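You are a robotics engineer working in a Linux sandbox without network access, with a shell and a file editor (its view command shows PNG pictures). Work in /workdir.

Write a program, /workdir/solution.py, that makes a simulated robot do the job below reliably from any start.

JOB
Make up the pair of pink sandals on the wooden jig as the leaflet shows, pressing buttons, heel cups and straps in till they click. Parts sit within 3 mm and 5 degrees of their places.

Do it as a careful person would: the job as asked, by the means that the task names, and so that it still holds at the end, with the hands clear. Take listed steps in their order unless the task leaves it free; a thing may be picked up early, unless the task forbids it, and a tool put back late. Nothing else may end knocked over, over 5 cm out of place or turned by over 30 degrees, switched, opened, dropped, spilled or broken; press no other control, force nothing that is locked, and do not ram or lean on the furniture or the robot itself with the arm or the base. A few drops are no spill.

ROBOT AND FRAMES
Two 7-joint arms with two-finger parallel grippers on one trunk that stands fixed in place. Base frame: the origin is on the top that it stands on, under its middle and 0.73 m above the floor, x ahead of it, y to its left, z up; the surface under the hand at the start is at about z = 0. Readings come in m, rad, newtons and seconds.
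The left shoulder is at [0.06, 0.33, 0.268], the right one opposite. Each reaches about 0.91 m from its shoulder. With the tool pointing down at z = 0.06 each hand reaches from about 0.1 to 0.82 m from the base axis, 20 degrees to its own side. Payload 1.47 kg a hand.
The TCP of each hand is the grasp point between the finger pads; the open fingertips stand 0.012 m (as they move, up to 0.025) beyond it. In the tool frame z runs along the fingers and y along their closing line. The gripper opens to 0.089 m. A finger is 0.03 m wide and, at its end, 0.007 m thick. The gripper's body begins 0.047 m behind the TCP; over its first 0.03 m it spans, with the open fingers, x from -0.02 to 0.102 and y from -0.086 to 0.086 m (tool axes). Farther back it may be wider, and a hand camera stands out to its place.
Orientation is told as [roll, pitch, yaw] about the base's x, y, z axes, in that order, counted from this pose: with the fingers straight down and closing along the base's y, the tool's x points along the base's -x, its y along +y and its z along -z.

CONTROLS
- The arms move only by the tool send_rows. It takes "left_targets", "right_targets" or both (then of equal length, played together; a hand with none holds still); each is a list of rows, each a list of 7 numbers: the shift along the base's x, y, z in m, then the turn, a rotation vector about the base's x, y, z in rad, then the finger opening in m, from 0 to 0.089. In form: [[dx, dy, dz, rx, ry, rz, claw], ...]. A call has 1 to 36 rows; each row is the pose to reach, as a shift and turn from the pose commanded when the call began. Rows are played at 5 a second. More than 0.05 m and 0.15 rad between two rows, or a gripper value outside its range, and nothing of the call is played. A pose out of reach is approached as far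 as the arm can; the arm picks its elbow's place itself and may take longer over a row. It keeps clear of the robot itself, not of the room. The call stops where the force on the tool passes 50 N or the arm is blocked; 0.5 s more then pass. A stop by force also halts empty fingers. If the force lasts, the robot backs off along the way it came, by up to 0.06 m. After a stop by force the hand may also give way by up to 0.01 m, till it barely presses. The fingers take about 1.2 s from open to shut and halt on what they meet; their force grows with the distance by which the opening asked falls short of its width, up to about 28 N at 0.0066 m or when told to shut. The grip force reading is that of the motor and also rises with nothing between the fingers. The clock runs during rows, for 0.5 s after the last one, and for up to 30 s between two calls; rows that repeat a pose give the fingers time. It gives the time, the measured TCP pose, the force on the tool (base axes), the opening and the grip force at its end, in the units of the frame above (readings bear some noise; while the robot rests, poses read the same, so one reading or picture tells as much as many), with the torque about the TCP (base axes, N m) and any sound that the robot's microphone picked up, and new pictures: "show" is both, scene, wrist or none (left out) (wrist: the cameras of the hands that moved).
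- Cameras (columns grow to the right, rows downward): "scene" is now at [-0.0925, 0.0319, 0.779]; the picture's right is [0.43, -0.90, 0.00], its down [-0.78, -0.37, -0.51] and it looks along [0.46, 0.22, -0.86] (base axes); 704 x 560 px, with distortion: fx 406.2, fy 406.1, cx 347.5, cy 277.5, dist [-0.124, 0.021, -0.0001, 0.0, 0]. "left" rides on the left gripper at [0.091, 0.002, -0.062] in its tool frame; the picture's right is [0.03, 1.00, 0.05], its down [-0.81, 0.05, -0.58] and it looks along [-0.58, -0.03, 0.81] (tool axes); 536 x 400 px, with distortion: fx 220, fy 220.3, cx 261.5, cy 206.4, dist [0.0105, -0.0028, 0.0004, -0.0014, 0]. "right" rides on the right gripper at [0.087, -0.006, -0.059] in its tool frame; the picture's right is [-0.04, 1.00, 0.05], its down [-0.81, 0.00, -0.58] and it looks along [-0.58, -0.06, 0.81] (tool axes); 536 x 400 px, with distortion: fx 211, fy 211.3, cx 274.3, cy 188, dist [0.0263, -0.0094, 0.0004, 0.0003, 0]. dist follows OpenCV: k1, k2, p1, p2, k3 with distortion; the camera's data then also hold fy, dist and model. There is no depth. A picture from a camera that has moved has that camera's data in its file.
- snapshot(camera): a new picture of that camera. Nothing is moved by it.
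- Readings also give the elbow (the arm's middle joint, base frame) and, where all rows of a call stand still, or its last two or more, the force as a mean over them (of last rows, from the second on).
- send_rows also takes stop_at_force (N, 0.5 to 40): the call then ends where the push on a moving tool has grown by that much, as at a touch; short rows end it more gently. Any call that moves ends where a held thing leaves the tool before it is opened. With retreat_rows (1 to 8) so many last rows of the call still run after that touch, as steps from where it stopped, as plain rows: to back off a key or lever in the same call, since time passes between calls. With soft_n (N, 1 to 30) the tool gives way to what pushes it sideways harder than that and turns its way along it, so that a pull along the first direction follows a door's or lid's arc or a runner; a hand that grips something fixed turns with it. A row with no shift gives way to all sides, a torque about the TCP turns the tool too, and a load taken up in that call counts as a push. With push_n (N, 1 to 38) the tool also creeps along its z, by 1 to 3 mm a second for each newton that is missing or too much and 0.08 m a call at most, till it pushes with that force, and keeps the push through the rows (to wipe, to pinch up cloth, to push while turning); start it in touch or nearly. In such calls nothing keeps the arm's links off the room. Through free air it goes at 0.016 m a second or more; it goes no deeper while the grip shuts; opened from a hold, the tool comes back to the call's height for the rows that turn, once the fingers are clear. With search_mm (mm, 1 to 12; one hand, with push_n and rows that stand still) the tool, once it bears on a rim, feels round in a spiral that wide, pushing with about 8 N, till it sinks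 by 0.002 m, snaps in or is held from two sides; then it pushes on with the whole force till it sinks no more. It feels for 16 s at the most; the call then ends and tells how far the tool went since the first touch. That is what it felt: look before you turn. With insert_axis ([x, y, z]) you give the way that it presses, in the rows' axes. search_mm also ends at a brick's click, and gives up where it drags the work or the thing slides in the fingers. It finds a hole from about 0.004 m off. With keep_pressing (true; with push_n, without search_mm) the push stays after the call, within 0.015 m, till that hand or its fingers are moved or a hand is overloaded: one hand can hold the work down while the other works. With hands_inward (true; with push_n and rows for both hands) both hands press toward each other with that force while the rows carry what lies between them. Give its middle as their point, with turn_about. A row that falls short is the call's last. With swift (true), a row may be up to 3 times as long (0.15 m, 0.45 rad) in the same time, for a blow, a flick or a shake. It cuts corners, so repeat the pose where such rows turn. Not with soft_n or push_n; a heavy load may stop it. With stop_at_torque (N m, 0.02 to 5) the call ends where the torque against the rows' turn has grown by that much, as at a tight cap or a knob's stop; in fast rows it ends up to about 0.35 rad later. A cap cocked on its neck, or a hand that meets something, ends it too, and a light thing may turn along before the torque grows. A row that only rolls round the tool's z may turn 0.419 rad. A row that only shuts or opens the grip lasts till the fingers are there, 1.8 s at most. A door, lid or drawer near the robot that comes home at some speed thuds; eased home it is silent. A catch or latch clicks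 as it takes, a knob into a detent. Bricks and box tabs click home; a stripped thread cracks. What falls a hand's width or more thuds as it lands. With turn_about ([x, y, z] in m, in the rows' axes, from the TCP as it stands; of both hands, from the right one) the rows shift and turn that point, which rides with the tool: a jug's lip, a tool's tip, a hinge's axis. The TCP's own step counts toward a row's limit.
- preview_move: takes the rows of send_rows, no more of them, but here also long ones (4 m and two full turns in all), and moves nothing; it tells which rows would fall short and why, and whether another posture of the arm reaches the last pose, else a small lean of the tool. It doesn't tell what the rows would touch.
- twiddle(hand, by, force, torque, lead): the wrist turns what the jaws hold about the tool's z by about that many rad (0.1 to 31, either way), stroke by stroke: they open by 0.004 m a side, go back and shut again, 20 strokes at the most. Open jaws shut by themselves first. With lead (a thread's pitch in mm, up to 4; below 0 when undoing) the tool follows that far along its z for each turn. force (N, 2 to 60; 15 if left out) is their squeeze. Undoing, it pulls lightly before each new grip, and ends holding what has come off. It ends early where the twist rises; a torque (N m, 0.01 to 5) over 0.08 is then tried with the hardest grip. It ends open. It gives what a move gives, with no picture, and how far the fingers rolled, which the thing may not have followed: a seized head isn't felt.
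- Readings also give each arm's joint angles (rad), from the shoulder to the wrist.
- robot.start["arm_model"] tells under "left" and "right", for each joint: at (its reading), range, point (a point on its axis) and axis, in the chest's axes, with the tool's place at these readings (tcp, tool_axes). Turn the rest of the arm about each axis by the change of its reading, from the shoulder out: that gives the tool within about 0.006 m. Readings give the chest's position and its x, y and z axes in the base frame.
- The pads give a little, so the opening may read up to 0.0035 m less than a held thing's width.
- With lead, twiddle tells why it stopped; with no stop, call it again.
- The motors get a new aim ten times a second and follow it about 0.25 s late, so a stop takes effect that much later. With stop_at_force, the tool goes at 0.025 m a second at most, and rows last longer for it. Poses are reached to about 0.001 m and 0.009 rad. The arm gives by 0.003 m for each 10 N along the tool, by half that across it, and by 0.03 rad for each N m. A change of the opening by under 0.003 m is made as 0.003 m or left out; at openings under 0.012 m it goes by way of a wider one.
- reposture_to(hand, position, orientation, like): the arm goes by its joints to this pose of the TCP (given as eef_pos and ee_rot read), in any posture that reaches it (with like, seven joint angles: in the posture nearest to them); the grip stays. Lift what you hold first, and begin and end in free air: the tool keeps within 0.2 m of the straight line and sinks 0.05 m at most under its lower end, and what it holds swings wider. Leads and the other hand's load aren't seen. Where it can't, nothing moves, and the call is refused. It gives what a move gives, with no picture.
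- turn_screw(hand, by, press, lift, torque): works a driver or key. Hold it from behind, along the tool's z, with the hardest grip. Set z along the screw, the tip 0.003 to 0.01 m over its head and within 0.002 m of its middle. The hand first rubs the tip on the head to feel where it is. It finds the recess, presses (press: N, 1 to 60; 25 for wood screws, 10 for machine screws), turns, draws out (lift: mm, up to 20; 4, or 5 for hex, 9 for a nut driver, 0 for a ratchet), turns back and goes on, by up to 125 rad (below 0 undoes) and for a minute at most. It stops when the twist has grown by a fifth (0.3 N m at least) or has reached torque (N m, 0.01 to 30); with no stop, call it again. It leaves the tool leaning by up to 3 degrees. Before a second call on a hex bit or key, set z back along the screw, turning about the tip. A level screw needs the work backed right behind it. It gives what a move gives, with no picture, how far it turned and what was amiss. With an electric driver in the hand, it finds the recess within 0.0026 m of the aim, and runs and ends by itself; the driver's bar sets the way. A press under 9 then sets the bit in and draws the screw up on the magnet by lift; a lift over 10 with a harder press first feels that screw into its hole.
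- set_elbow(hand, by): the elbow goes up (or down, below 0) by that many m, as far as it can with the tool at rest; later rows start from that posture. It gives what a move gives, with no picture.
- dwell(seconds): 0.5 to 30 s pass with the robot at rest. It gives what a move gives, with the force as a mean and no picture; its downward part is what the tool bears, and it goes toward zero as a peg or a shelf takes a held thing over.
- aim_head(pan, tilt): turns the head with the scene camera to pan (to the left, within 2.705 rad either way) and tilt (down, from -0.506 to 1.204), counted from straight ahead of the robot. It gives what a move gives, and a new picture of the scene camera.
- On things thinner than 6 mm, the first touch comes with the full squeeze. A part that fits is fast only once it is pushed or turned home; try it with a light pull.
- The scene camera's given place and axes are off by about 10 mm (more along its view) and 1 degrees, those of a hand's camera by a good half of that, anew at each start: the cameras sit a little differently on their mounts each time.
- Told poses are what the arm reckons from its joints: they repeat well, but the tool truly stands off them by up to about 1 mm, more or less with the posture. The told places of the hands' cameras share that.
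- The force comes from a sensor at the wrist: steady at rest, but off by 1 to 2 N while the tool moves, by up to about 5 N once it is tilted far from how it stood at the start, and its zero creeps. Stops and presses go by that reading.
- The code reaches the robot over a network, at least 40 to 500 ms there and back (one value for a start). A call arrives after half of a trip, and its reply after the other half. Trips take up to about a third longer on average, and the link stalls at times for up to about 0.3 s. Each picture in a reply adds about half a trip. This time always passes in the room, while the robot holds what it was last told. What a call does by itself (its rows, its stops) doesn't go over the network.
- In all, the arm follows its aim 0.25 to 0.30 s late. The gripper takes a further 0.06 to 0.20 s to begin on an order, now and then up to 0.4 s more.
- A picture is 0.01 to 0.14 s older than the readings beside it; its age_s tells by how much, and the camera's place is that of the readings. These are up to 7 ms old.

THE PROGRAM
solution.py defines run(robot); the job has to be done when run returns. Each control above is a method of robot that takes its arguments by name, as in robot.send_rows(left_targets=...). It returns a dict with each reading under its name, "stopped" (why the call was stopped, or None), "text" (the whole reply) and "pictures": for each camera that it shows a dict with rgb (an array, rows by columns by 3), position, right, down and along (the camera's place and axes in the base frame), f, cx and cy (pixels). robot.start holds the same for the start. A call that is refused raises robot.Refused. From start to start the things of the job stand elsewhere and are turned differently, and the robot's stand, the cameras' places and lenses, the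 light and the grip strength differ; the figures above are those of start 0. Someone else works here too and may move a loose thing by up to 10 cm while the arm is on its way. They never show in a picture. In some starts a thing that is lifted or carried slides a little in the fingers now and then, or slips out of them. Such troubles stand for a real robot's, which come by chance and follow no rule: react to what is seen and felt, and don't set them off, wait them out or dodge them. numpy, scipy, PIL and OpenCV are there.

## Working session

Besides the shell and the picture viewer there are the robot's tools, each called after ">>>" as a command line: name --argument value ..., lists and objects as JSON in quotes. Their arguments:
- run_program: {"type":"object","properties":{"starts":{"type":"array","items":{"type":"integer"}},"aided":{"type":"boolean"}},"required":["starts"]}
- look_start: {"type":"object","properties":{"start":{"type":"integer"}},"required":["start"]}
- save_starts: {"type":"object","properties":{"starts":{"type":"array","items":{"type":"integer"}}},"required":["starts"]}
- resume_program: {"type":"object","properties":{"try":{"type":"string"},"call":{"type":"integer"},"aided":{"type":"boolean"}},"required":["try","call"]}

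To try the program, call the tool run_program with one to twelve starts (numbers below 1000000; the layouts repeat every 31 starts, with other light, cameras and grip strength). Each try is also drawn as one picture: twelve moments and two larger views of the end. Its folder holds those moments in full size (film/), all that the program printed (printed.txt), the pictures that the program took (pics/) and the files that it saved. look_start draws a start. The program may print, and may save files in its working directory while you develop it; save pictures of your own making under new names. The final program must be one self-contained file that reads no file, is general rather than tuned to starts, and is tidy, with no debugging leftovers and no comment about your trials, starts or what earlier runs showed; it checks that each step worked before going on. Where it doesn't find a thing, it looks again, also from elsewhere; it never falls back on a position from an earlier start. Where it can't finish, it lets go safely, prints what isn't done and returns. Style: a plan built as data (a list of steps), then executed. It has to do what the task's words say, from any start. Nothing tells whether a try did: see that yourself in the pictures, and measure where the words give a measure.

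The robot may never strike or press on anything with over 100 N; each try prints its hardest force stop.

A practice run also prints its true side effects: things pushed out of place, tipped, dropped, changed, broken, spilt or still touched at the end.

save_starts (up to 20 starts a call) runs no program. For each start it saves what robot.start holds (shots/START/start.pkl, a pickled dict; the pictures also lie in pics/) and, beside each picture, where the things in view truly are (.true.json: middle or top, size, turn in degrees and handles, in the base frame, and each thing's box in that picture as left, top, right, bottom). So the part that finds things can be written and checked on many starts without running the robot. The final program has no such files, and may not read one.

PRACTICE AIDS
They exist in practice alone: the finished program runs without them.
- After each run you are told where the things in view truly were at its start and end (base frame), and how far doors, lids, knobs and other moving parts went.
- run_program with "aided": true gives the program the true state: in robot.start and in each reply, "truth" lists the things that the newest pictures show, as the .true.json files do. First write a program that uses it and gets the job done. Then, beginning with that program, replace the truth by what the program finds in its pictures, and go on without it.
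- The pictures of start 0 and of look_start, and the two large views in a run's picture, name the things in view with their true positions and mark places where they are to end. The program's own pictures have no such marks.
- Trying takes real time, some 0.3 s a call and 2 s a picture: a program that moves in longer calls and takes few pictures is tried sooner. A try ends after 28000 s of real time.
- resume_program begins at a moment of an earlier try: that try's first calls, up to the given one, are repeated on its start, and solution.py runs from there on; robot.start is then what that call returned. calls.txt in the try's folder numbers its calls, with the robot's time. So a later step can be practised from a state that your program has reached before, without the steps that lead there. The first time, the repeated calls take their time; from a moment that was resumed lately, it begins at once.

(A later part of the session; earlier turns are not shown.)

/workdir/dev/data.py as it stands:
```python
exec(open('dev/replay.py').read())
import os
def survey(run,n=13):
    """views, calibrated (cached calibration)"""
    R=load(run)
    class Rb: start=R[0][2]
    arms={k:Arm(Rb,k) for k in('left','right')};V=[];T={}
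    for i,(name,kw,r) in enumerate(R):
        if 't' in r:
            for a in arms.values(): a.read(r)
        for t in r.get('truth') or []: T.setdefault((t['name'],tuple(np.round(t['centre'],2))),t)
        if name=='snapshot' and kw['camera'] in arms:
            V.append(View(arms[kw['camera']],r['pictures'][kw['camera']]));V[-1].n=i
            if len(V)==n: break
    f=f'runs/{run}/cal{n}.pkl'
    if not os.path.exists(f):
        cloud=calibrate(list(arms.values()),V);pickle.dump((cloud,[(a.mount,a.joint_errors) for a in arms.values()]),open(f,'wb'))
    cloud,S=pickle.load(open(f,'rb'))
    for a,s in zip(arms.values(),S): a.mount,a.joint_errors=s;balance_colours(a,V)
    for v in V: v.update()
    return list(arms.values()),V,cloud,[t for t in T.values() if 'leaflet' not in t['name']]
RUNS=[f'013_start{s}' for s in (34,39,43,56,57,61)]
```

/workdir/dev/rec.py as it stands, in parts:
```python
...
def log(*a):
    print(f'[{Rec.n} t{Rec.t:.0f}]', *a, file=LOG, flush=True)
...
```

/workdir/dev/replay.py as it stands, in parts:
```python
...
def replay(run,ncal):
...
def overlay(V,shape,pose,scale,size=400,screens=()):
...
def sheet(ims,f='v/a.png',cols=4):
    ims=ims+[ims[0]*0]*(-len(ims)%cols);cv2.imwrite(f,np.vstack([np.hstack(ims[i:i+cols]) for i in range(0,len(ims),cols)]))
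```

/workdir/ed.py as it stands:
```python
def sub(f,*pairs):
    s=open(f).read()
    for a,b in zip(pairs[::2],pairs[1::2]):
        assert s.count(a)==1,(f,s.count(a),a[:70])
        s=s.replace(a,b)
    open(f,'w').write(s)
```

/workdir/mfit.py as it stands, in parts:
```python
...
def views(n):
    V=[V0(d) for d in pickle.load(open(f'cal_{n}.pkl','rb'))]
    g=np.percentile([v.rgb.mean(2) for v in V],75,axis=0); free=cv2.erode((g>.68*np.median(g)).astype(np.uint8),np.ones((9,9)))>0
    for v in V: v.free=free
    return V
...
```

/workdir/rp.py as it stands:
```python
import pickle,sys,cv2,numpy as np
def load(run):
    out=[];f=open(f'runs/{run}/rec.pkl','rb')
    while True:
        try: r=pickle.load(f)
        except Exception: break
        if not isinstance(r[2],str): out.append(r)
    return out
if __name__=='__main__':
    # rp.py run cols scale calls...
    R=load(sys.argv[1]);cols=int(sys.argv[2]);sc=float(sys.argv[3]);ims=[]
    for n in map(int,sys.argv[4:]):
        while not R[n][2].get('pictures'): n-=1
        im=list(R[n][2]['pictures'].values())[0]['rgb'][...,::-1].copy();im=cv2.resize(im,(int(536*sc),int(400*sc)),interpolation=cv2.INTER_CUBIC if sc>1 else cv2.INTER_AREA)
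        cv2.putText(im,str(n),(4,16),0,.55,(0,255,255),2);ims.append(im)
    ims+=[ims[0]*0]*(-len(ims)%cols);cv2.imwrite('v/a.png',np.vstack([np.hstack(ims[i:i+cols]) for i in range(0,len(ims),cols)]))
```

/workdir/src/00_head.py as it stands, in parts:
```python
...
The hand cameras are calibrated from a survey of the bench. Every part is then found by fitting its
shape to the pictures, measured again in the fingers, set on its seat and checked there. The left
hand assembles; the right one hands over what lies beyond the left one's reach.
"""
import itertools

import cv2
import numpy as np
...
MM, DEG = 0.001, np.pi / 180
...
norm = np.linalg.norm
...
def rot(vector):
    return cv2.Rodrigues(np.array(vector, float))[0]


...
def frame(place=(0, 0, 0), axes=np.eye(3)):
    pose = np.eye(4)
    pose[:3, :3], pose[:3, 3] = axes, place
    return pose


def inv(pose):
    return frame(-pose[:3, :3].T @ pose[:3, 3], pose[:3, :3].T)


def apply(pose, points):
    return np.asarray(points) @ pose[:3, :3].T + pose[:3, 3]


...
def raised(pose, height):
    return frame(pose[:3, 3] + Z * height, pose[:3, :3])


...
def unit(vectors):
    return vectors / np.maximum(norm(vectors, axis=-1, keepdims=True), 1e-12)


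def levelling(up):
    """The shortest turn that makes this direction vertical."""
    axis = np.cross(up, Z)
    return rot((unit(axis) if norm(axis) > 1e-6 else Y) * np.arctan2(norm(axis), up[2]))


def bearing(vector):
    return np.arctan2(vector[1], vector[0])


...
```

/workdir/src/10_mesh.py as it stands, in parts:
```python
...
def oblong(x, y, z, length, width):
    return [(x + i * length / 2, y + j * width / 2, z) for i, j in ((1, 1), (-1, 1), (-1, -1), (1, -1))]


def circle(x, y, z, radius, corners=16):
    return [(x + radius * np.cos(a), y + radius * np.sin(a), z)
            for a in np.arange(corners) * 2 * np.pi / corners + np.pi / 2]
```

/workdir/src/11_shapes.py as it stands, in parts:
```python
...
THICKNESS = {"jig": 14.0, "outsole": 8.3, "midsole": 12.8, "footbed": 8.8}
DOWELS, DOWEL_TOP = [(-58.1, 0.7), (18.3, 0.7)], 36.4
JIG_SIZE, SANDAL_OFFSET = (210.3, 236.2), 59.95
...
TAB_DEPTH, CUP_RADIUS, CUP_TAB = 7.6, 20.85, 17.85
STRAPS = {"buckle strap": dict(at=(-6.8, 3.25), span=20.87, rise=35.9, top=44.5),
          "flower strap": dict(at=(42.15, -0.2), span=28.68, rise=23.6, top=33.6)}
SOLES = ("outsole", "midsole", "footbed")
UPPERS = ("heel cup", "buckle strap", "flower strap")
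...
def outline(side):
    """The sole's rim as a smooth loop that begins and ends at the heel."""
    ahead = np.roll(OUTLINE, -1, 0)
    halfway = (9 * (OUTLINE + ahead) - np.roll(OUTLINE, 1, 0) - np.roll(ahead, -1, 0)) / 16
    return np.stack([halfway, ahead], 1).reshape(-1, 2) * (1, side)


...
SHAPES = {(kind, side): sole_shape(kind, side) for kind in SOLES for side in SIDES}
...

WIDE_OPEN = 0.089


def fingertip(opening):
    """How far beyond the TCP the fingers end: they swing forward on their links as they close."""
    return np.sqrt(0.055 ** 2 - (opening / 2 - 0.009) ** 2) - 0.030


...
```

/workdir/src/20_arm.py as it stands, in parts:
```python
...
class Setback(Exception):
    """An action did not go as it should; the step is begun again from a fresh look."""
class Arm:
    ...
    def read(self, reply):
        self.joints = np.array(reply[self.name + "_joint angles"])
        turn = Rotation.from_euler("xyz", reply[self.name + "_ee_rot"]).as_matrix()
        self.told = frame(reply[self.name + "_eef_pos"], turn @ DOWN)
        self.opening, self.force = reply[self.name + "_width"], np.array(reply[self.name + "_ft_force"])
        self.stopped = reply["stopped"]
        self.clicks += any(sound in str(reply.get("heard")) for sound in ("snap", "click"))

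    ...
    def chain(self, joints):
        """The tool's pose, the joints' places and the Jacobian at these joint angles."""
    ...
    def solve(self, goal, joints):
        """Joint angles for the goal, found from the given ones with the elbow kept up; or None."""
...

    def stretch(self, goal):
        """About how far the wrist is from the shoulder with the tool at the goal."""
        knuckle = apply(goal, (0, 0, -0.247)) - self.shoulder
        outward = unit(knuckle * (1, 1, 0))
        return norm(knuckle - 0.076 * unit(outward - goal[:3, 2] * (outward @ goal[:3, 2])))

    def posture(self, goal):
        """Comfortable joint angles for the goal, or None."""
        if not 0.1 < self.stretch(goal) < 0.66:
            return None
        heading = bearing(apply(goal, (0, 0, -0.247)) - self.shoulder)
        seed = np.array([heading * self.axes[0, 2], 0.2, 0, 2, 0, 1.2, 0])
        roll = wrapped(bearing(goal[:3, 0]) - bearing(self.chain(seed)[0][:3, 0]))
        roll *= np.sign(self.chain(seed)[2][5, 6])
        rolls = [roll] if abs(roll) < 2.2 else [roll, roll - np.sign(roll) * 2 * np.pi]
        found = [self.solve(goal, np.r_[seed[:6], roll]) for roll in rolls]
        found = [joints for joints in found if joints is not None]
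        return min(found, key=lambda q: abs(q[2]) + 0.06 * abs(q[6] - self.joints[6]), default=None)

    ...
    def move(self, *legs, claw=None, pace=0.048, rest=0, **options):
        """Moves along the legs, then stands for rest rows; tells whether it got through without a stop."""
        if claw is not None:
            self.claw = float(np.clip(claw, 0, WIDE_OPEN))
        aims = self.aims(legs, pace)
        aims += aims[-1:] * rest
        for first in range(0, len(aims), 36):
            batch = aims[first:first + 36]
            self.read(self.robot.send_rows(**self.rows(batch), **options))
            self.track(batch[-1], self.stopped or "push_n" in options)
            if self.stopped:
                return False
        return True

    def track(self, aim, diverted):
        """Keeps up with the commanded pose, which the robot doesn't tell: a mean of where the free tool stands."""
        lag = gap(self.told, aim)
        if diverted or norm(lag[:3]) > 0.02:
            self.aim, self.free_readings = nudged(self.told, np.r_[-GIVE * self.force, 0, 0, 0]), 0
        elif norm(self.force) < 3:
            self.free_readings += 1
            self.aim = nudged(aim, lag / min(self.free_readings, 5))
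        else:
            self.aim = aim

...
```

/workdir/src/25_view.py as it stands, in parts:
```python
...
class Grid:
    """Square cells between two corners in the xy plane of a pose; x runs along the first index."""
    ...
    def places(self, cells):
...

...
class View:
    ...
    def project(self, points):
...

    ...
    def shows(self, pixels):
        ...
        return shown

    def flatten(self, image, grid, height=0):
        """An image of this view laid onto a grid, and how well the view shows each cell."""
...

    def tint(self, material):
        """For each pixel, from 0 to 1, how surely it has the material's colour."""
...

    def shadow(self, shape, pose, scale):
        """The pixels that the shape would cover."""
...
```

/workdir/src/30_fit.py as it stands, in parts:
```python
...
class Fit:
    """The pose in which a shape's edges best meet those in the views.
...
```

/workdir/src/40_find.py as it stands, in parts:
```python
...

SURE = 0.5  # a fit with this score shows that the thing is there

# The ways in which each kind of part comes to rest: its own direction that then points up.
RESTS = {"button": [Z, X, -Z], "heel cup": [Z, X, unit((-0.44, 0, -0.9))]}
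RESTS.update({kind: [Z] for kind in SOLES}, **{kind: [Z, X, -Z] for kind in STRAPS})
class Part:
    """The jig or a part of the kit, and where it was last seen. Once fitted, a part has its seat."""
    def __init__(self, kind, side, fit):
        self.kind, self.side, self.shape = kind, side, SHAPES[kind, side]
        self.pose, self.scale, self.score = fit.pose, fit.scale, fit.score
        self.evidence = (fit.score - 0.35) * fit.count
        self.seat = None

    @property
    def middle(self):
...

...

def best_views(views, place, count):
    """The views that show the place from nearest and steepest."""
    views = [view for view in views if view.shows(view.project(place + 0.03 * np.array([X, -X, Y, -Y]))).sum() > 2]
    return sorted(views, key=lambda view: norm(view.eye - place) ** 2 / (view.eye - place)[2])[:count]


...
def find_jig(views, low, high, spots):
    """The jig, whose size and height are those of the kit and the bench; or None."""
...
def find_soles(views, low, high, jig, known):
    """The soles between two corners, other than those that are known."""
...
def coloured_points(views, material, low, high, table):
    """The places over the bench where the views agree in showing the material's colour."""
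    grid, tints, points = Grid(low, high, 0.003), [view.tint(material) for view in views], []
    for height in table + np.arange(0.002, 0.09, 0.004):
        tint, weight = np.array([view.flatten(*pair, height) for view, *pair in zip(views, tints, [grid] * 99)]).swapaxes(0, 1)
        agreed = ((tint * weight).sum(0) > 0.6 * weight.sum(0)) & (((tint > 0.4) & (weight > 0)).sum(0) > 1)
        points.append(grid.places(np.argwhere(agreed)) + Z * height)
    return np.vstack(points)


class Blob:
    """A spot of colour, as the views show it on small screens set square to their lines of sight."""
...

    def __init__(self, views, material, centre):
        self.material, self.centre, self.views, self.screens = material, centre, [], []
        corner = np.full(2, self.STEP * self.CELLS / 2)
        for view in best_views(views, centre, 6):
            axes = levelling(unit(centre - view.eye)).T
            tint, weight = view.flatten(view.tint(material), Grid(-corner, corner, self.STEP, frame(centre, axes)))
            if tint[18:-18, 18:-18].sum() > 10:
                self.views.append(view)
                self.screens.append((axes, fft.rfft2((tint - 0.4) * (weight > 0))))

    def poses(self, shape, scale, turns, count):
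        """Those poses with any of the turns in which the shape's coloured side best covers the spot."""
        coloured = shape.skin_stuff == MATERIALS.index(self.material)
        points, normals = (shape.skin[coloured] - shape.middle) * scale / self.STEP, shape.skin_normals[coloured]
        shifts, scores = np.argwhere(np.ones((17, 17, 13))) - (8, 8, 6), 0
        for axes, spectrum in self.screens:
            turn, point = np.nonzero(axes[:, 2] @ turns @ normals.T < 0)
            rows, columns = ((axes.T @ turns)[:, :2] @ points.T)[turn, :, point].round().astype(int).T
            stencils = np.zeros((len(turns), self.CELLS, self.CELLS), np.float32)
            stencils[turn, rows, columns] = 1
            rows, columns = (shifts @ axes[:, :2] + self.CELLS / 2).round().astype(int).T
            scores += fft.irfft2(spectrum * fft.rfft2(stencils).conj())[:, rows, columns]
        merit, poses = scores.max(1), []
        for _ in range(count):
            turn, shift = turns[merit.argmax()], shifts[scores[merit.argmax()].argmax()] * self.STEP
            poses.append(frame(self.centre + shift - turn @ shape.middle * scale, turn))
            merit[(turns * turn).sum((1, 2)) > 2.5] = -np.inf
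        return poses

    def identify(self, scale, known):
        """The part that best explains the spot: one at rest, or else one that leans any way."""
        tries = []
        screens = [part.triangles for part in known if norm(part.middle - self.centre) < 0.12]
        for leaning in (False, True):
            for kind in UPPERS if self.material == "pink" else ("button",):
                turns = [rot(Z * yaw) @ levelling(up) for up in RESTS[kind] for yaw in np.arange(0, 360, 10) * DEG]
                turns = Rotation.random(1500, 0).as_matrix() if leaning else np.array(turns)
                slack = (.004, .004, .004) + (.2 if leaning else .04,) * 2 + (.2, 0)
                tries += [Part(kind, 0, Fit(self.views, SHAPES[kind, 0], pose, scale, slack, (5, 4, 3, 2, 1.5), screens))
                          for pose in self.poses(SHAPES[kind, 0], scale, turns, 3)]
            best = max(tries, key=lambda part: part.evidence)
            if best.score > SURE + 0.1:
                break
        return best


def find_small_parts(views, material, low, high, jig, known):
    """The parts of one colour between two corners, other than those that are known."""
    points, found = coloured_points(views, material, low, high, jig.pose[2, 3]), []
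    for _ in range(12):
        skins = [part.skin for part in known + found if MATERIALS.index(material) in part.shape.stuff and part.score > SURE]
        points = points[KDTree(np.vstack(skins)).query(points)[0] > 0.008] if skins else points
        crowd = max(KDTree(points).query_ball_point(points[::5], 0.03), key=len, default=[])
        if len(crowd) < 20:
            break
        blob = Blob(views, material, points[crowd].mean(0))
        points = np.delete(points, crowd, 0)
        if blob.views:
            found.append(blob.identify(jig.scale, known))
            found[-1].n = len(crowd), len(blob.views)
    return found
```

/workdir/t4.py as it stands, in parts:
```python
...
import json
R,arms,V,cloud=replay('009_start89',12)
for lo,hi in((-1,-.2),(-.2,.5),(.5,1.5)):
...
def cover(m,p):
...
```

```bash
cd /workdir && python - <<'EOF'
from ed import sub
sub('src/00_head.py','import itertools\n','import itertools\nfrom collections import Counter, namedtuple\n',
'''shape to the pictures, measured again in the fingers, set on its seat and checked there. The left
hand assembles; the right one hands over what lies beyond the left one's reach.''','''shape to the pictures, measured again in the fingers, set on its seat, checked there and, if it
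snaps, pressed till it clicks. A part that can't go straight to its seat, because it lies on its
side or beyond the reach of a hand, is first put down on a free spot and taken anew.''')
sub('src/40_find.py',
'SURE = 0.5  # a fit with this score shows that the thing is there','LIKELY, SURE = 0.42, 0.55  # scores of a fit',
'''        tint, weight = np.array([view.flatten(*pair, height) for view, *pair in zip(views, tints, [grid] * 99)]).swapaxes(0, 1)
''','''        tint, weight = np.stack([view.flatten(image, grid, height) for view, image in zip(views, tints)], 1)
''',
'''        self.seat = None

''','''        self.seat, self.clicked = None, False

''',
'''def best_views(''','''def cover(view, parts):
    """The pixels of a view that these parts take up, with a small margin."""
    mask = sum((view.shadow(part.shape, part.pose, part.scale) for part in parts), np.zeros_like(view.free))
    return cv2.dilate(mask, np.ones((5, 5))) > 0


def best_views(''',
'''    def __init__(self, views, material, centre):
        self.material, self.centre, self.views, self.screens = material, centre, [], []
''','''    def __init__(self, views, material, centre, known):
        self.material, self.centre, self.views, self.screens = material, centre, [], []
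        self.neighbours = [part for part in known if norm(part.middle - centre) < 0.07 + part.shape.radius]
        alike = [part for part in self.neighbours if part.kind in COLOURED[material]]
''',
'''            tint, weight = view.flatten(view.tint(material), Grid(-corner, corner, self.STEP, frame(centre, axes)))
            if tint[18:-18, 18:-18].sum() > 10:
                self.views.append(view)
                self.screens.append((axes, fft.rfft2((tint - 0.4) * (weight > 0))))
''','''            odds, weight = view.flatten((view.tint(material) - 0.4) * ~cover(view, alike),
                                        Grid(-corner, corner, self.STEP, frame(centre, axes)))
            if (odds[16:-16, 16:-16] > 0).sum() > 12:
                self.views.append(view)
                self.screens.append((axes, fft.rfft2(odds * (weight > 0))))
''',
'np.argwhere(np.ones((17, 17, 13))) - (8, 8, 6)','np.argwhere(np.ones((17, 17, 19))) - (8, 8, 13)',
'''    def identify(self, scale, known):''','''    def identify(self, scale):''',
'''        tries = []
        screens = [part.triangles for part in known if norm(part.middle - self.centre) < 0.12]
        for leaning in (False, True):
            for kind in UPPERS if self.material == "pink" else ("button",):
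''','''        tries, screens = [], [part.triangles for part in self.neighbours]
        for leaning in (False, True):
            for kind in COLOURED[self.material]:
''',
'''                tries += [Part(kind, 0, Fit(self.views, SHAPES[kind, 0], pose, scale, slack, (5, 4, 3, 2, 1.5), screens))
                          for pose in self.poses(SHAPES[kind, 0], scale, turns, 3)]
''','''                for pose in self.poses(SHAPES[kind, 0], scale, turns, 3):
                    fit = Fit(self.views, SHAPES[kind, 0], pose, scale, slack, (5, 4, 3, 2, 1.5), screens)
                    tries.append(Part(kind, 0, fit))
''','SURE + 0.1','SURE',
'''
# The ways in which''','''COLOURED = {"pink": UPPERS, "teal": ("button",)}

# The ways in which''')
s=open('src/40_find.py').read()
s=s[:s.index('def find_small_parts')]+'''def unexplained(points, views, part):
    """Those of the points that most views don't show within the part's outline."""
    votes = np.zeros(len(points))
    for view in best_views(views, part.middle, 8):
        pixels = view.project(points)
        shown = view.shows(pixels)
        columns, rows = pixels[shown].round().astype(int).T
        votes[shown] += cover(view, [part])[rows, columns] - 0.55
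    return points[votes <= 0]


def find_small_parts(views, material, low, high, jig, known):
    """The parts of one colour between two corners, other than those that are known."""
    points, found = coloured_points(views, material, low, high, jig.pose[2, 3]), []
    for part in known:
        if part.kind in COLOURED[material]:
            points = unexplained(points, views, part)
    for _ in range(14):
        crowd = max(KDTree(points).query_ball_point(points[::5], 0.035), key=len, default=[])
        if len(crowd) < 25:
            break
        blob = Blob(views, material, points[crowd].mean(0), known + found)
        points = np.delete(points, crowd, 0)
        if blob.views and (part := blob.identify(jig.scale)).score > LIKELY:
            points = unexplained(points, views, part)
            found.append(part)
    return found


'''
open('src/40_find.py','w').write(s)
sub('src/20_arm.py','''    def stretch(self, goal):
        """About how far the wrist is from the shoulder with the tool at the goal."""
        knuckle = apply(goal, (0, 0, -0.247)) - self.shoulder
        outward = unit(knuckle * (1, 1, 0))
        return norm(knuckle - 0.076 * unit(outward - goal[:3, 2] * (outward @ goal[:3, 2])))
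''','''    def strain(self, tools):
        """A rough cost of each tool pose: the arm stretched or folded, or the wrist near the end of its roll."""
        axis = tools[..., :3, 2]
        knuckle = tools[..., :3, 3] - 0.247 * axis - self.shoulder
        outward = unit(knuckle * (1, 1, 0))
        outward = unit(outward - axis * (outward * axis).sum(-1, keepdims=True))
        stretch, roll = norm(knuckle - 0.076 * outward, axis=-1), (tools[..., :3, 0] * outward).sum(-1)
        return (np.interp(stretch, (0.12, 0.24, 0.56, 0.655), (0.6, 0, 0, 0.6), np.inf, np.inf)
                + np.interp(roll, (-0.98, -0.85), (0.6, 0)))
''','''        if not 0.1 < self.stretch(goal) < 0.66:''','''        if np.isinf(self.strain(goal)):''',
'''self.track(batch[-1], self.stopped or "push_n" in options)''','self.track(batch[-1])',
'def track(self, aim, diverted):','def track(self, aim):','if diverted or norm(lag[:3]) > 0.02:','if self.stopped or norm(lag[:3]) > 0.03:')
s=open('src/11_shapes.py').read()
s=s.replace('WIDE_OPEN = 0.089\n','WIDE_OPEN = 0.089\nPLAY = 5 * MM  # between a part and each finger that is about to close on it\n')
s+='''def hand_points(width):
    """Points on the fingers, as they close on this width, and on the rest of the hand, in the tool's frame."""
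    tip, inner, play = fingertip(width) / MM, width / MM / 2, PLAY / MM

    def section(back, thickness, across, along):
        return [(x, sign * (inner + y), tip - back) for sign in (1, -1)
                for y in np.linspace(play + thickness, 1, across) for x in np.linspace(-15, 15, along)]

    fingers = section(0, 7.5, 4, 9) + section(8, 8.5, 3, 3) + section(18, 10, 3, 3) + section(30, 17, 3, 3)
    body = section(41, 28, 2, 3) + section(52, 41, 3, 3) + section(68, 41, 1, 3)
    body += oblong(0, 0, -47, 40, 60) + oblong(0, 0, -72, 60, 100) + oblong(0, 0, -100, 40, 130)
    body += [point for z in (-95, -130, -170, -210, -250, -295) for point in circle(0, 0, z, 42, 8)]
    body += oblong(93, 0, -48, 26, 32) + oblong(103, 0, -72, 36, 32) + [(93, 0, -45), (70, 0, -75)]
    return np.array(fingers) * MM, np.array(body) * MM


'''
open('src/11_shapes.py','w').write(s)
EOF
cat > src/50_bench.py <<'EOF'
# ---------------------------------------------------------------- the bench

KIT = Counter({("button", 0): 4, **{(kind, 0): 2 for kind in UPPERS},
               **{key: 1 for key in itertools.product(SOLES, SIDES)}})
WORK_AREA = (-0.1, -0.65), (0.98, 1.078)
LEAFLET_LEAN, LEAFLET_SIZE = np.tan(30 * DEG), (0.19, 0.44, 0.265)
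RACK_HEIGHT, CLUTTER_HEIGHT = 0.0125, 0.06
MARGINS = SNUG, NEAR, WIDE = 0, 0.0075, 0.02


class Bench:
    """The jig, the parts that have been found, and a chart of how high everything else stands."""

    def __init__(self, views, spots):
        self.jig, self.parts = find_jig(views, *WORK_AREA, spots), []
        if self.jig is None:
            raise Setback("the jig isn't to be seen")
        self.scale, self.table = self.jig.scale, self.jig.pose[2, 3]
        self.grid = Grid((-0.7, -1), (0.5, 1), 0.0025, self.jig.pose)
        self.places = self.grid.places(np.stack(np.indices(self.grid.size), -1))
        self.heights = np.zeros(self.grid.size, np.float32)
        self.doubts = self.usable = self.heights

    @property
    def missing(self):
        return KIT - Counter((part.kind, part.side) for part in self.parts)

    def take_stock(self, views, low, high):
        """Adds those missing parts that the views show between two corners."""
        kinds, found = {kind for kind, _ in self.missing}, []
        if kinds & set(SOLES):
            found += find_soles(views, low, high, self.jig, self.parts)
        for material in COLOURED:
            if kinds & set(COLOURED[material]):
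                found += find_small_parts(views, material, low, high, self.jig, self.parts)
        for part in sorted(found, key=lambda part: -part.score):
            twice = any(other.kind == part.kind and norm(other.middle - part.middle) < 0.012 for other in self.parts)
            if part.score > LIKELY and (part.kind, part.side) in self.missing and not twice:
                self.parts.append(part)

    def surfaces(self, views):
        """For each cell, the shares of the views in which it looks like the bare top, and like wood."""
        votes, weights = 0, 1e-6
        for view in views:
            colours, weight = view.flatten(np.dstack([view.rgb, cover(view, self.parts)]), self.grid, 0.006)
            red, green, blue = np.log(colours[..., :3] + 10).transpose(2, 0, 1)
            red, blue, weight = red - green, blue - green, weight ** 3 * (colours[..., 3] == 0)
            smooth = cv2.morphologyEx(green, cv2.MORPH_GRADIENT, np.ones((3, 3))) < 0.15
            looks = smooth & (np.hypot(red, blue) < 0.22), (red > 0.05) & (red - blue > 0.3) & (red + blue < 0.25)
            votes, weights = votes + weight * np.array(looks), weights + weight
        nearest = ndimage.distance_transform_edt(weights < 0.01, return_distances=False, return_indices=True)
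        return (votes / weights)[:, *nearest]

    def chart(self, views, spots, arms):
        """Charts the racks, other loose things, and the leaflets that lean in a row against the wall."""
        bare, wood = self.surfaces(views)
        x, y, _ = apply(inv(self.jig.pose), self.places).transpose(2, 0, 1)
        other = ndimage.binary_closing(bare + wood < 0.35, iterations=2)
        other = ndimage.binary_opening(other, iterations=3)
        spots = apply(inv(self.jig.pose), spots)
        edge, (depth, width, top) = JIG_SIZE[0] * MM * self.scale / 2, LEAFLET_SIZE
        printed = spots[(spots[:, 0] > edge) & (abs(spots[:, 1]) < width / 2) & (spots[:, 2] > 0.025)]
        foot = np.median(printed @ (1, 0, -LEAFLET_LEAN)) if len(printed) > 8 else edge + 0.02
        middles = np.array([part.middle for part in self.parts + [self.jig]])
        spread = abs(apply(inv(self.jig.pose), middles)[:, 1]).max() + 0.1
        leaflets = ((x - foot) / LEAFLET_LEAN).clip(0, top) * ((abs(y) < width / 2) | (abs(y) > spread))
        self.heights = np.maximum.reduce([leaflets, x > foot + depth, RACK_HEIGHT * ndimage.binary_erosion(wood > 0.5)])
        self.doubts = CLUTTER_HEIGHT * other
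        corners = self.grid.cells(np.vstack([middles] + [arm.shoulder for arm in arms]))
        among = cv2.fillConvexPoly(np.zeros(self.grid.size, np.uint8), cv2.convexHull(corners[:, ::-1].copy()), 1)
        self.usable = among * (abs(y) < spread - 0.1)

    def on(self, seat):
        return next((part for part in self.parts if part.seat == seat), None)

    def screens(self, part):
        """The things that may hide some of a part."""
        return [other.triangles for other in self.parts
                if other is not part and norm(other.middle - part.middle) < other.shape.radius + part.shape.radius + 0.03]


class Relief:
    """How high the bench is everywhere, with all parts on it but one, and that grown by some margins."""

    def __init__(self, bench, without=None):
        self.bench, heights = bench, np.zeros(bench.grid.size, np.float32)
        triangles = np.vstack([part.triangles for part in bench.parts + [bench.jig] if part is not without])
        triangles = triangles[np.argsort(triangles[..., 2].max(1))]
        for corners, top in zip(bench.grid.cells(triangles)[..., ::-1].copy(), triangles[..., 2].max(1)):
            cv2.fillConvexPoly(heights, corners, top - bench.table)
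        heights = np.maximum(heights, bench.heights).astype(np.float32)
        self.levels = {}
        for margin, doubt in zip(MARGINS, (0, 0.4, 1)):
            disc = cv2.getStructuringElement(cv2.MORPH_ELLIPSE, (2 * round(margin / bench.grid.step) + 1,) * 2)
            self.levels[margin] = cv2.dilate(np.maximum(heights, doubt * bench.doubts, dtype=np.float32), disc)

    def sunk(self, points, margin):
        """For each set of points, how deep the deepest lies in the relief."""
        cells = self.bench.grid.cells(points)
        return (self.levels[margin][cells[..., 0], cells[..., 1]] - points[..., 2]).max(-1) + self.bench.table

    def free_spots(self, radius, arms, count):
        """Places spread over the bare top, each with at least this much room around it."""
        taken = (self.levels[NEAR] > MM) | (in_robot(self.bench.places[:, :, None], arms) > -0.04)
        room = ndimage.distance_transform_edt(~taken) * self.bench.grid.step * self.bench.usable
        merit = np.where(room > radius, room.clip(0, radius + 0.04), -np.inf)
        merit -= 0.1 * norm(self.bench.places - self.bench.jig.middle, axis=2)
        spots = []
        while len(spots) < count and np.isfinite(merit.max()):
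            spots.append(self.bench.places.reshape(-1, 3)[merit.argmax()])
            merit[norm(self.bench.places - spots[-1], axis=2) < 0.08] = -np.inf
        return spots


def in_robot(points, arms):
    """For each set of points, how deep the deepest lies in the arms' stands or the head's post."""
    posts = [(arm.shoulder[:2], 0.08) for arm in arms] + [((0, 0), 0.06)]
    return np.max([radius - norm(points[..., :2] - place, axis=-1).min(-1) for place, radius in posts], 0)


EOF
cat > src/60_plan.py <<'EOF'
# ---------------------------------------------------------------- choosing grips

# Where a part can be pinched, in mm: the middle between the fingers, their closing line, the direction
# from which they come by default, the width between them, and the half sizes of the patch that they bear on.
# Only the first pinch of a kind holds it well enough to fit it; the others serve to move or turn it.
Pinch = namedtuple("Pinch", "middle closing coming width patch")
PINCHES = {(kind, side): [Pinch((-23, 2.6 * side, THICKNESS[kind] / 2), rot(Z * side * 2.7 * DEG) @ Y, Z, 54.8,
                                (15, THICKNESS[kind] / 2))] for kind in SOLES for side in SIDES}
PINCHES["button", 0] = [Pinch((0, 0, 4), Y, Z, 23, (4, 4))]
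PINCHES["heel cup", 0] = [Pinch((10, 0, 11), Y, Z, 45.2, (12, 10))] + [
    Pinch(rot(Z * yaw) @ (-17.1, 0, 22), rot(Z * yaw) @ X, Z, 11.4, (15, 9)) for yaw in (-0.6, 0, 0.6)]
PINCHES["buckle strap", 0] = [Pinch((0, 0, 6), Y, Z, 45.5, (9.5, 5.5)), Pinch((0, 0, 34.3), Z, X, 20.4, (15, 9.5))] + [
    Pinch((0, y, 20), X, Z, 19, (4, 12)) for y in (-17, 17)]
PINCHES["flower strap", 0] = [Pinch((0, 0, 5), Y, Z, 61.2, (9.5, 4.5)), Pinch((0, 0, 26.4), Z, X, 14.3, (15, 9.5))] + [
    Pinch((0, y, 12), X, Z, 19, (4, 8)) for y in (-26, 26)]
SPINS = {"button": 24, "buckle strap": 2, "flower strap": 2}  # how many turns about its own z leave a part the same
CLEARANCE, HOVER = 1.4 * MM, 0.06

Transfer = namedtuple("Transfer", "arm pose grip width target final cost")


class Grips:
    """Every way to hold a kind of part: the tool's pose in the part's frame, and what speaks against it."""

    def __init__(self, part):
        rows = []
        for number, pinch in enumerate(PINCHES[part.kind, part.side]):
            width = pinch.width * MM * part.scale
            axes = np.c_[np.cross(pinch.coming, pinch.closing), pinch.closing, -pinch.coming]
            patch = np.array([(x * pinch.patch[0], 0, z * pinch.patch[1])
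                              for x in np.linspace(-1, 1, 9) for z in np.linspace(-1, 1, 9)]) * part.scale
            hooked = number > 0 and pinch.patch[0] == 15
            asides = (0, -6, 6, -12, 12) if number == 0 and part.kind not in SOLES else (0,)
            for angle, flip in itertools.product(np.arange(-180, 180, 15) * DEG, (0, np.pi)):
                turn = rot(Y * angle) @ rot(Z * flip)
                x, _, z = (patch @ turn).T
                depths = np.arange(z.max() - 2, z.min() + 2, -max(1.2, z.max() / (3.5 if number == 0 else 2)))
                for depth, aside in itertools.product(depths, asides):
                    share = np.mean(((15.5 - abs(x - aside)).clip(0, 1)) * (depth + 0.5 - z).clip(0, 1))
                    if share > 0.2 and not (hooked and abs(np.sin(angle)) > 0.55):
                        place = (np.array(pinch.middle) * part.scale + axes @ turn @ (aside, 0, depth)) * MM
                        pose = frame(place, axes @ turn) @ frame(-Z * fingertip(width))
                        cost = 1 + 1.5 * (1 - share) ** 2 + 0.01 * abs(aside) + 0.5 * (number > 0)
                        rows.append((pose, width, cost, number == 0))
        self.poses, self.widths, self.costs, self.firm = map(np.array, zip(*rows))
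        hands = {width: hand_points(width) for width in set(self.widths)}
        self.fingers, self.bodies = (np.array([apply(pose, hands[width][k]) for pose, width, *_ in rows]) for k in (0, 1))


class Planner:
    """Finds the safest chain of transfers that brings a part from where it lies to its seat."""

    def __init__(self, bench, arms, part, mishaps):
        self.bench, self.arms, self.part, self.mishaps = bench, arms, part, mishaps
        self.relief, self.grips = Relief(bench, part), Grips(part)

    def twins(self, pose):
        """The poses that look like this one."""
        count = SPINS.get(self.part.kind, 1)
        first = bearing(pose[2]) if count > 2 else 0
        return [pose @ frame(axes=rot(Z * (first + k * 2 * np.pi / count))) for k in range(count)]

    def costs(self, pose, bare=False):
        """The cost of each arm and grip with the part at this pose, and how much too low the fingers would be."""
        tools = pose @ self.grips.poses
        lean = np.arccos(-tools[:, 2, 2].clip(-1, 1))
        costs, low = np.full((len(self.arms), len(tools)), np.inf, np.float32), np.zeros(len(tools), np.float32)
        chosen = np.flatnonzero(lean < 68 * DEG)
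        if bare:
            deep = self.bench.table - pose[2, 3] - (self.grips.fingers[chosen] @ pose[2, :3]).min(1)
            close = deep
        else:
            fingers = apply(pose, self.grips.fingers[chosen])
            deep, close = self.relief.sunk(fingers, SNUG), self.relief.sunk(fingers, NEAR)
        low[chosen] = (deep + CLEARANCE).clip(0)
        bodies = apply(pose, self.grips.bodies[chosen]) + Z * low[chosen, None, None]
        cost = 0.4 * lean[chosen] ** 2 + np.interp(close - low[chosen], (-CLEARANCE, 0.005), (0, 0.4))
        cost += np.interp(self.relief.sunk(bodies, NEAR), (-0.02, -0.006), (0, 0.3), right=np.inf)
        cost += np.interp(self.relief.sunk(bodies, WIDE), (-0.01, 0.02), (0, 0.5))
        cost += np.interp(in_robot(bodies, self.arms), (-0.06, -0.01), (0, 0.6), right=np.inf)
        costs[:, chosen] = [cost + arm.strain(tools[chosen]) for arm in self.arms]
        for arm, tool in self.mishaps:
            alike = ((tools * tool)[:, :3, :3].sum((1, 2)) > 2.85) & (norm((tools - tool)[:, :3, 3], axis=1) < 0.04)
            costs[self.arms.index(arm)] += 0.8 * alike
        return costs, low

    def taking(self, pose):
        costs, low = self.costs(pose)
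        return costs + np.interp(low, (0, 0.1 * MM, 2 * MM), (0, 0.5, 3), right=np.inf)

    def fitting(self, pose):
        lean = np.arccos(-self.grips.poses[:, 2, 2].clip(-1, 1))
        return self.taking(pose) + np.where(self.grips.firm & (lean < 20 * DEG), 5 * lean, np.inf)

    def stages(self):
        """Poses in which the part could rest on the bare top."""
        poses, shape = [], self.part.shape
        spots = self.relief.free_spots(shape.radius * (0.85 if self.part.kind in SOLES else 1) + 0.005, self.arms, 9)
        for spot, up, yaw in itertools.product(spots, RESTS[self.part.kind], np.arange(0, 360, 30) * DEG):
            turn = rot(Z * yaw) @ levelling(up)
            foot = np.r_[turn[:2] @ shape.middle, (shape.solid @ turn[2]).min()] * self.part.scale
            poses.append(frame(spot - foot, turn))
        return poses

    def awkwardness(self, arm, tool):
        """What the arm's real posture adds to the cost of a tool pose."""
        joints = arm.posture(tool)
        if joints is None or arm.solve(raised(tool, HOVER), joints) is None:
            return np.inf
        pivots = arm.chain(joints)[1]
        forearm = np.linspace(pivots[5], pivots[3], 5)[:, None] + 0.05 * np.vstack([np.eye(3), -np.eye(3)])
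        sunk = self.relief.sunk(np.vstack(forearm), WIDE)
        return np.interp(sunk, (-0.06, -0.015), (0, 0.6), right=np.inf) + abs(joints[2]) + 0.1 * abs(joints[4])

    def cheapest(self, poses, taking, putting, starts, seats):
        """The first transfer of the cheapest chain from one of the first poses to one of the last; or None."""
        weighed = np.zeros(taking.shape, bool)
        for _ in range(150):
            values = np.r_[np.full(len(poses) - seats, np.inf), np.zeros(seats)].astype(np.float32)
            for _ in range(4):
                onward = putting + values[:, None, None]
                totals = taking + (onward.min(0) + self.grips.costs).astype(np.float32)
                values[starts:-seats] = totals[starts:-seats].min((1, 2), initial=np.inf)
            state = totals[:starts].min((1, 2)).argmin()
            cost, ends = totals[state].min(), []
            if np.isinf(cost):
                break
            while state < len(poses) - seats and len(ends) < 8:
                arm, grip = np.unravel_index(totals[state].argmin(), totals.shape[1:])
                ends += [(state, arm, grip), (onward[:, arm, grip].argmin(), arm, grip)]
                state = ends[-1][0]
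            added = 0
            for state, arm, grip in [end for end in ends if not weighed[end]]:
                extra = self.awkwardness(self.arms[arm], poses[state] @ self.grips.poses[grip])
                alike = state, arm, (self.grips.poses * self.grips.poses[grip])[:, :3, :3].sum((1, 2)) > 2.99
                taking[alike], putting[alike], weighed[alike] = taking[alike] + extra, putting[alike] + extra, True
                added += extra
            if added < 0.25:
                (state, arm, grip), (target, *_) = ends[:2]
                return Transfer(self.arms[arm], poses[state], self.grips.poses[grip], self.grips.widths[grip],
                                poses[target], len(ends) == 2, cost + added)
        return None

    def transfer(self, seat):
        """The next transfer on the way to the seat's pose; or None."""
        starts, seats = self.twins(self.part.pose), self.twins(seat)
        first, last = [self.taking(pose) for pose in starts], [self.fitting(pose) for pose in seats]
        costs = np.array(first + last, np.float32)
        direct = self.cheapest(starts + seats, costs, costs.copy(), len(starts), len(seats))
        if direct and direct.cost < 2.6:
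            return direct
        stages = self.stages()
        staged = [self.costs(pose, bare=True) for pose in stages]
        first, last = list(costs[:len(starts)]), list(costs[len(starts):])
        taking = first + [cost + np.where(low > 0, np.inf, 0) for cost, low in staged] + last
        putting = first + [cost + np.interp(low, (0, 0.014), (0, 3), right=np.inf) for cost, low in staged] + last
        return self.cheapest(starts + stages + seats, np.array(taking, np.float32), np.array(putting, np.float32),
                             len(starts), len(seats)) or direct


EOF
cat > t8.py <<'EOF'
exec(open('dev/data.py').read())
def seat(b,p,side):
    at={'outsole':(0,0,0),'midsole':(0,0,8.3),'footbed':(0,0,21.1),'button':(*DOWELS[1],29.9),'heel cup':(*DOWELS[0],29.9)}.get(p.kind) or (*STRAPS[p.kind]['at'],29.9)
    return b.jig.pose@frame(np.array((at[0],(at[1]+SANDAL_OFFSET)*side,at[2]+14))*MM*b.scale)
def lean(T): return round(np.arccos(-T[2,2].clip(-1,1))/DEG)
ims=[]
for run in sys.argv[1:] or RUNS:
    arms,V,cloud,T=survey(run);t=time.time();b=Bench(V,cloud);b.take_stock(V,*WORK_AREA);b.chart(V,cloud,arms)
    print(run,'%.0fs'%(time.time()-t),dict(b.missing),[(p.kind,round(p.score,2)) for p in b.parts if not any(p.kind in k['name'] and norm(k['centre']-p.middle)<.006 for k in T)])
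    r=Relief(b);im=cv2.applyColorMap((np.sqrt(r.levels[NEAR]/.3)*255).clip(0,255).astype(np.uint8),cv2.COLORMAP_JET)
    for s in r.free_spots(.04,arms,9): cv2.circle(im,b.grid.cells(s)[::-1],3,(255,255,255),-1)
    ims.append(im[::-1,::-1][40:400,130:670])
    for kind in SOLES+('button',)+UPPERS:
        for k,p in enumerate(sorted([p for p in b.parts if p.kind==kind],key=lambda p:-p.middle[1])):
            S=seat(b,p,p.side or (1,-1)[k%2]);print(' |',kind[:3],end='');t=time.time()
            if kind=='button' and k>1: S=S@frame((-.0764*b.scale,0,0))
            for n in range(5):
                m=Planner(b,arms,p,[]).transfer(S)
                if m is None: print(' NONE',p.middle,end='');break
                print(' %s%d>%d%s %.1f'%(m.arm.name[0],lean(m.pose@m.grip),lean(m.target@m.grip),'*'*int(m.width<.021),m.cost),end='');p.pose=m.target
                if m.final: break
            p.pose=S
            if time.time()-t>2: print(' (%.0fs)'%(time.time()-t),end='')
    print()
sheet(ims,cols=2)
EOF
OMP_NUM_THREADS=1 python t8.py
```

```text
013_start34 12s {} []
 | out NONE [0.28 0.57 0.01] | out l1>0 2.4 | mid l1>0 2.2 | mid l0>0 2.1 | foo l0>0 2.0 | foo l0>0 2.1 | but l60>30 9.5 l30>60 5.2 l0>0 1.1 (4s) | but l15>15 12.2 l60>30 9.4 l30>60 5.6 l0>0 1.1 (6s) | but r0>0 3.5 l0>0 1.2 (2s) | but r59>30 10.3 l30>60 5.7 l0>0 1.3 (4s) | hee l0>0 1.5 | hee l0>0* 3.0 l0>0 1.2 (2s) | buc l1>0 6.0 l60>30 3.8 l0>0 1.1 (5s) | buc l60>30 5.3 l0>0 1.1 (2s) | flo l2>0* 6.5 l60>30 4.0 l0>0 1.1 (5s) | flo l16>15 6.4 l30>60 4.2 l0>0 1.1 (5s)
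013_start39 13s {} []
 | out l15>15 4.4 | out l0>0 2.5 | mid l0>0 2.2 | mid l1>0 2.2 | foo l1>0 1.8 | foo l0>0 2.1 | but l0>0 2.0 | but l0>0 2.1 | but l61>30 8.2 r30>60 4.8 l0>0 1.2 (4s) | but l59>30 9.2 r30>60 4.6 r0>0 1.1 (4s) | hee l1>0 2.2 | hee r1>0 1.1 | buc l14>15 7.5 r30>60 3.7 l0>0 1.2 (5s) | buc l1>0 2.6 | flo l1>0* 6.8 l30>60 3.7 l0>0 1.3 (5s) | flo r1>0 5.5 r60>30 3.6 l0>0 1.4 (5s)
013_start43 16s {} []
 | out r0>0 1.6 | out l0>0 2.1 | mid r15>15 4.6 l0>0 1.1 | mid l0>0 1.9 | foo l15>15 4.0 l0>0 1.1 | foo l1>0 2.3 | but r59>30 7.8 l30>60 4.7 l0>0 1.1 (4s) | but r0>0 2.5 | but l10>30 5.3 r0>0 1.1 (2s) | but l0>0 1.1 | hee r0>0 2.1 | hee r15>15* 3.3 l0>0 1.0 (2s) | buc l1>0 5.4 l30>60 3.7 l0>0 1.1 (5s) | buc r16>15 6.1 l30>60 3.7 l0>0 1.1 (5s) | flo l58>30 4.6 r0>0 1.2 (3s) | flo r2>0* 7.3 l60>30 4.2 r0>0 1.2 (5s)
013_start56 17s {} [('heel cup', np.float64(0.56))]
 | out r1>0 2.1 | out l1>0 2.0 | mid l0>0 2.1 | mid l1>0 2.3 | foo l1>0 2.2 | foo r15>15 4.3 | but l57>15 7.1 r30>60 4.7 l0>0 1.1 (5s) | but r47>30 7.8 l30>60 4.7 l0>0 1.1 (4s) | but l60>30 8.1 r30>60 4.7 l0>0 1.1 (4s) | but l0>0 1.1 | hee r0>0 2.4 | hee r14>15* 3.3 l0>0 1.0 (3s) | buc l2>0 5.5 l60>30 3.5 l0>0 1.1 (5s) | buc r1>0 1.2 | flo l2>0 5.4 l30>60 3.6 r0>0 1.1 (5s) | flo r58>30 4.2 l0>0 1.1 (3s)
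013_start57 12s {} [('button', np.float64(0.63))]
 | out l1>0 2.1 | out l14>15 4.4 | mid l0>0 2.2 | mid l0>0 2.6 | foo l0>0 2.3 | foo l0>0 2.1 | but l0>0 1.2 | but l0>0 2.3 | but l43>0 2.3 | but l30>30 4.9 l0>0 1.7 (3s) | hee l15>15* 3.7 l0>0 1.1 | hee l14>15* 3.2 l0>0 1.4 | buc l2>0 5.9 l30>60 3.8 l0>0 1.3 (5s) | buc l1>0 1.2 | flo l0>0 1.1 | flo l2>0 6.6 l60>30 3.9 l0>0 1.2 (3s)
013_start61 16s {} []
 | out l30>30 9.1 l0>0 1.5 | out NONE [0.21 0.27 0.01] | mid l1>0 2.2 | mid l1>0 2.2 | foo l1>0 2.1 | foo l0>0 2.1 | but l60>30 9.3 r30>60 5.5 l0>0 1.1 (4s) | but r1>0 11.1 r60>30 9.5 r30>60 5.4 l0>0 1.1 (6s) | but r1>0 11.0 l60>30 9.1 r30>60 5.5 l0>0 1.1 (6s) | but r1>0 10.8 r60>30 9.4 r30>60 5.5 l0>0 1.1 (6s) | hee l0>0 1.7 | hee r1>0 1.6 | buc l2>0 6.4 l60>30 3.6 l0>0 1.4 (5s) | buc l30>60 4.6 l0>0 1.4 (3s) | flo l14>15* 6.7 l60>30 3.5 l0>0 1.4 (5s) | flo l59>30 6.0 l0>0 1.4 (3s)
```

View /workdir/v/a.png

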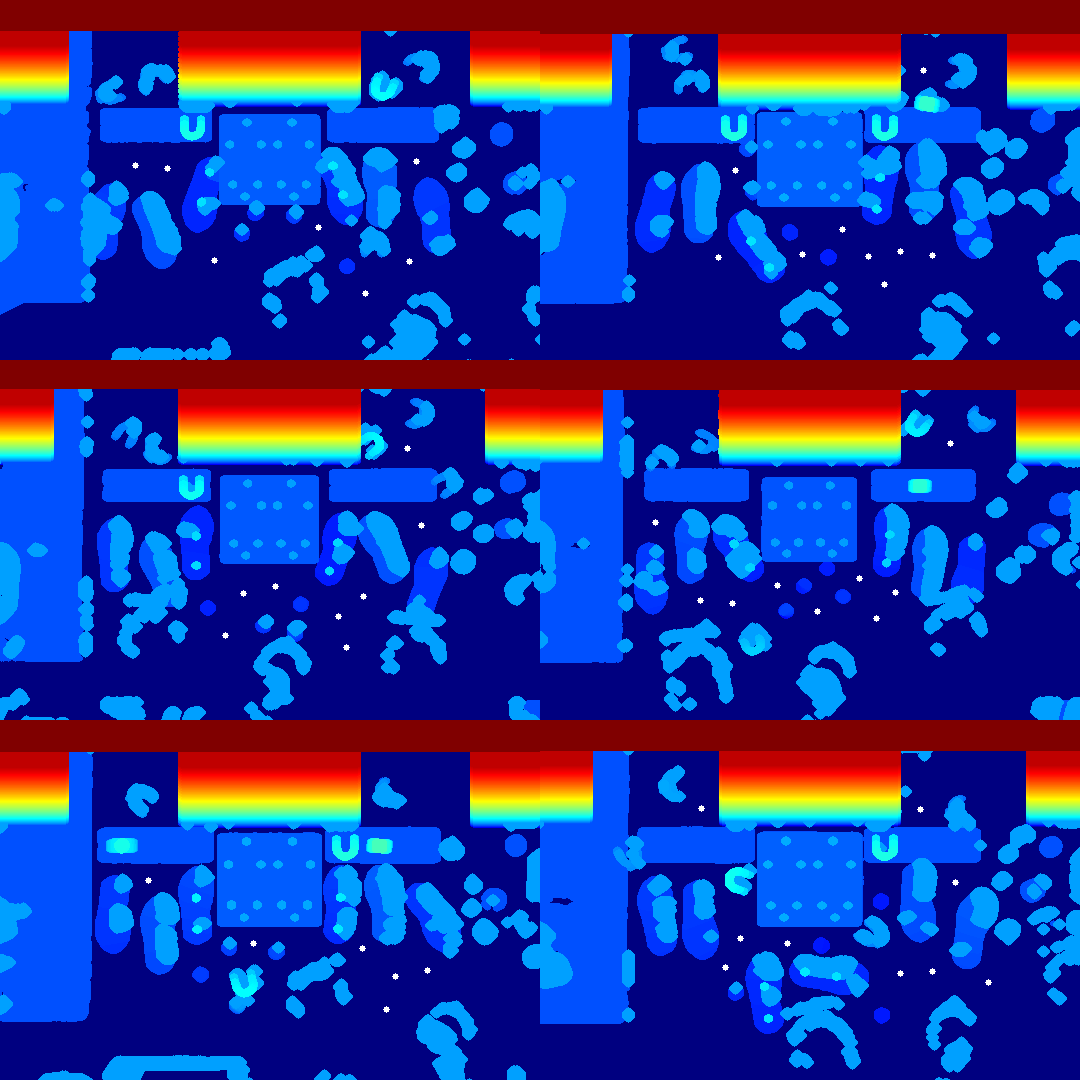

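```bash
cd /workdir && cat > t7.py <<'EOF'
exec(open('dev/replay.py').read())
ims=[]
for run in ('007_start27','008_start58','009_start89','010_start89'):
    R,arms,V,cloud=replay(run,12);C=[]
    for v in V.values():
        for t in v.truth or []:
            if 'button' in t['name'] and v.shows(v.project(np.array(t['centre'])+.01*np.array([X,-X,Y,-Y]))).all(): C.append((t['tilt']<90,norm(v.eye-t['centre']),v,t))
    C.sort(key=lambda c:c[:2]);U=[c for c in C if c[0]];F=[c for c in C if not c[0]]
    for _,d,v,t in F[:1]+F[-1:]+U[:1]+U[len(U)//2:][:1]:
        sh=SHAPES['button',0];s=1.02;o=[]
        for T in (np.eye(3),rot(X*np.pi)):
            f=Fit([v],sh,frame(t['centre'],T)@frame(-sh.middle*s),s,(.002,.002,.001,0,0,0,0),(3,2,1.5));o.append(f)
        print(run,round(d,3),t['tilt'],[(round(f.score,2),f.count) for f in o]);ims+=overlay([v],sh,o[t['tilt']>90].pose,s,200)
sheet(ims,cols=5)
EOF
OMP_NUM_THREADS=1 python t7.py | sed 's/np.float64//g'
```

```text
007_start27 0.076 0 [((0.9), 68), ((0.67), 112)]
007_start27 0.309 0 [((0.61), 21), ((0.46), 35)]
008_start58 0.096 0 [((0.96), 61), ((0.7), 95)]
008_start58 0.328 0 [((0.13), 17), ((0.14), 28)]
009_start89 0.109 180 [((0.85), 58), ((0.83), 96)]
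009_start89 0.248 180 [((0.79), 38), ((0.82), 63)]
009_start89 0.153 0 [((0.84), 38), ((0.64), 64)]
009_start89 0.313 0 [((0.85), 24), ((0.66), 39)]
010_start89 0.11 180 [((0.86), 52), ((0.83), 88)]
010_start89 0.256 180 [((0.49), 29), ((0.77), 47)]
010_start89 0.13 0 [((0.89), 45), ((0.6), 76)]
010_start89 0.309 0 [((0.54), 28), ((0.45), 46)]
```

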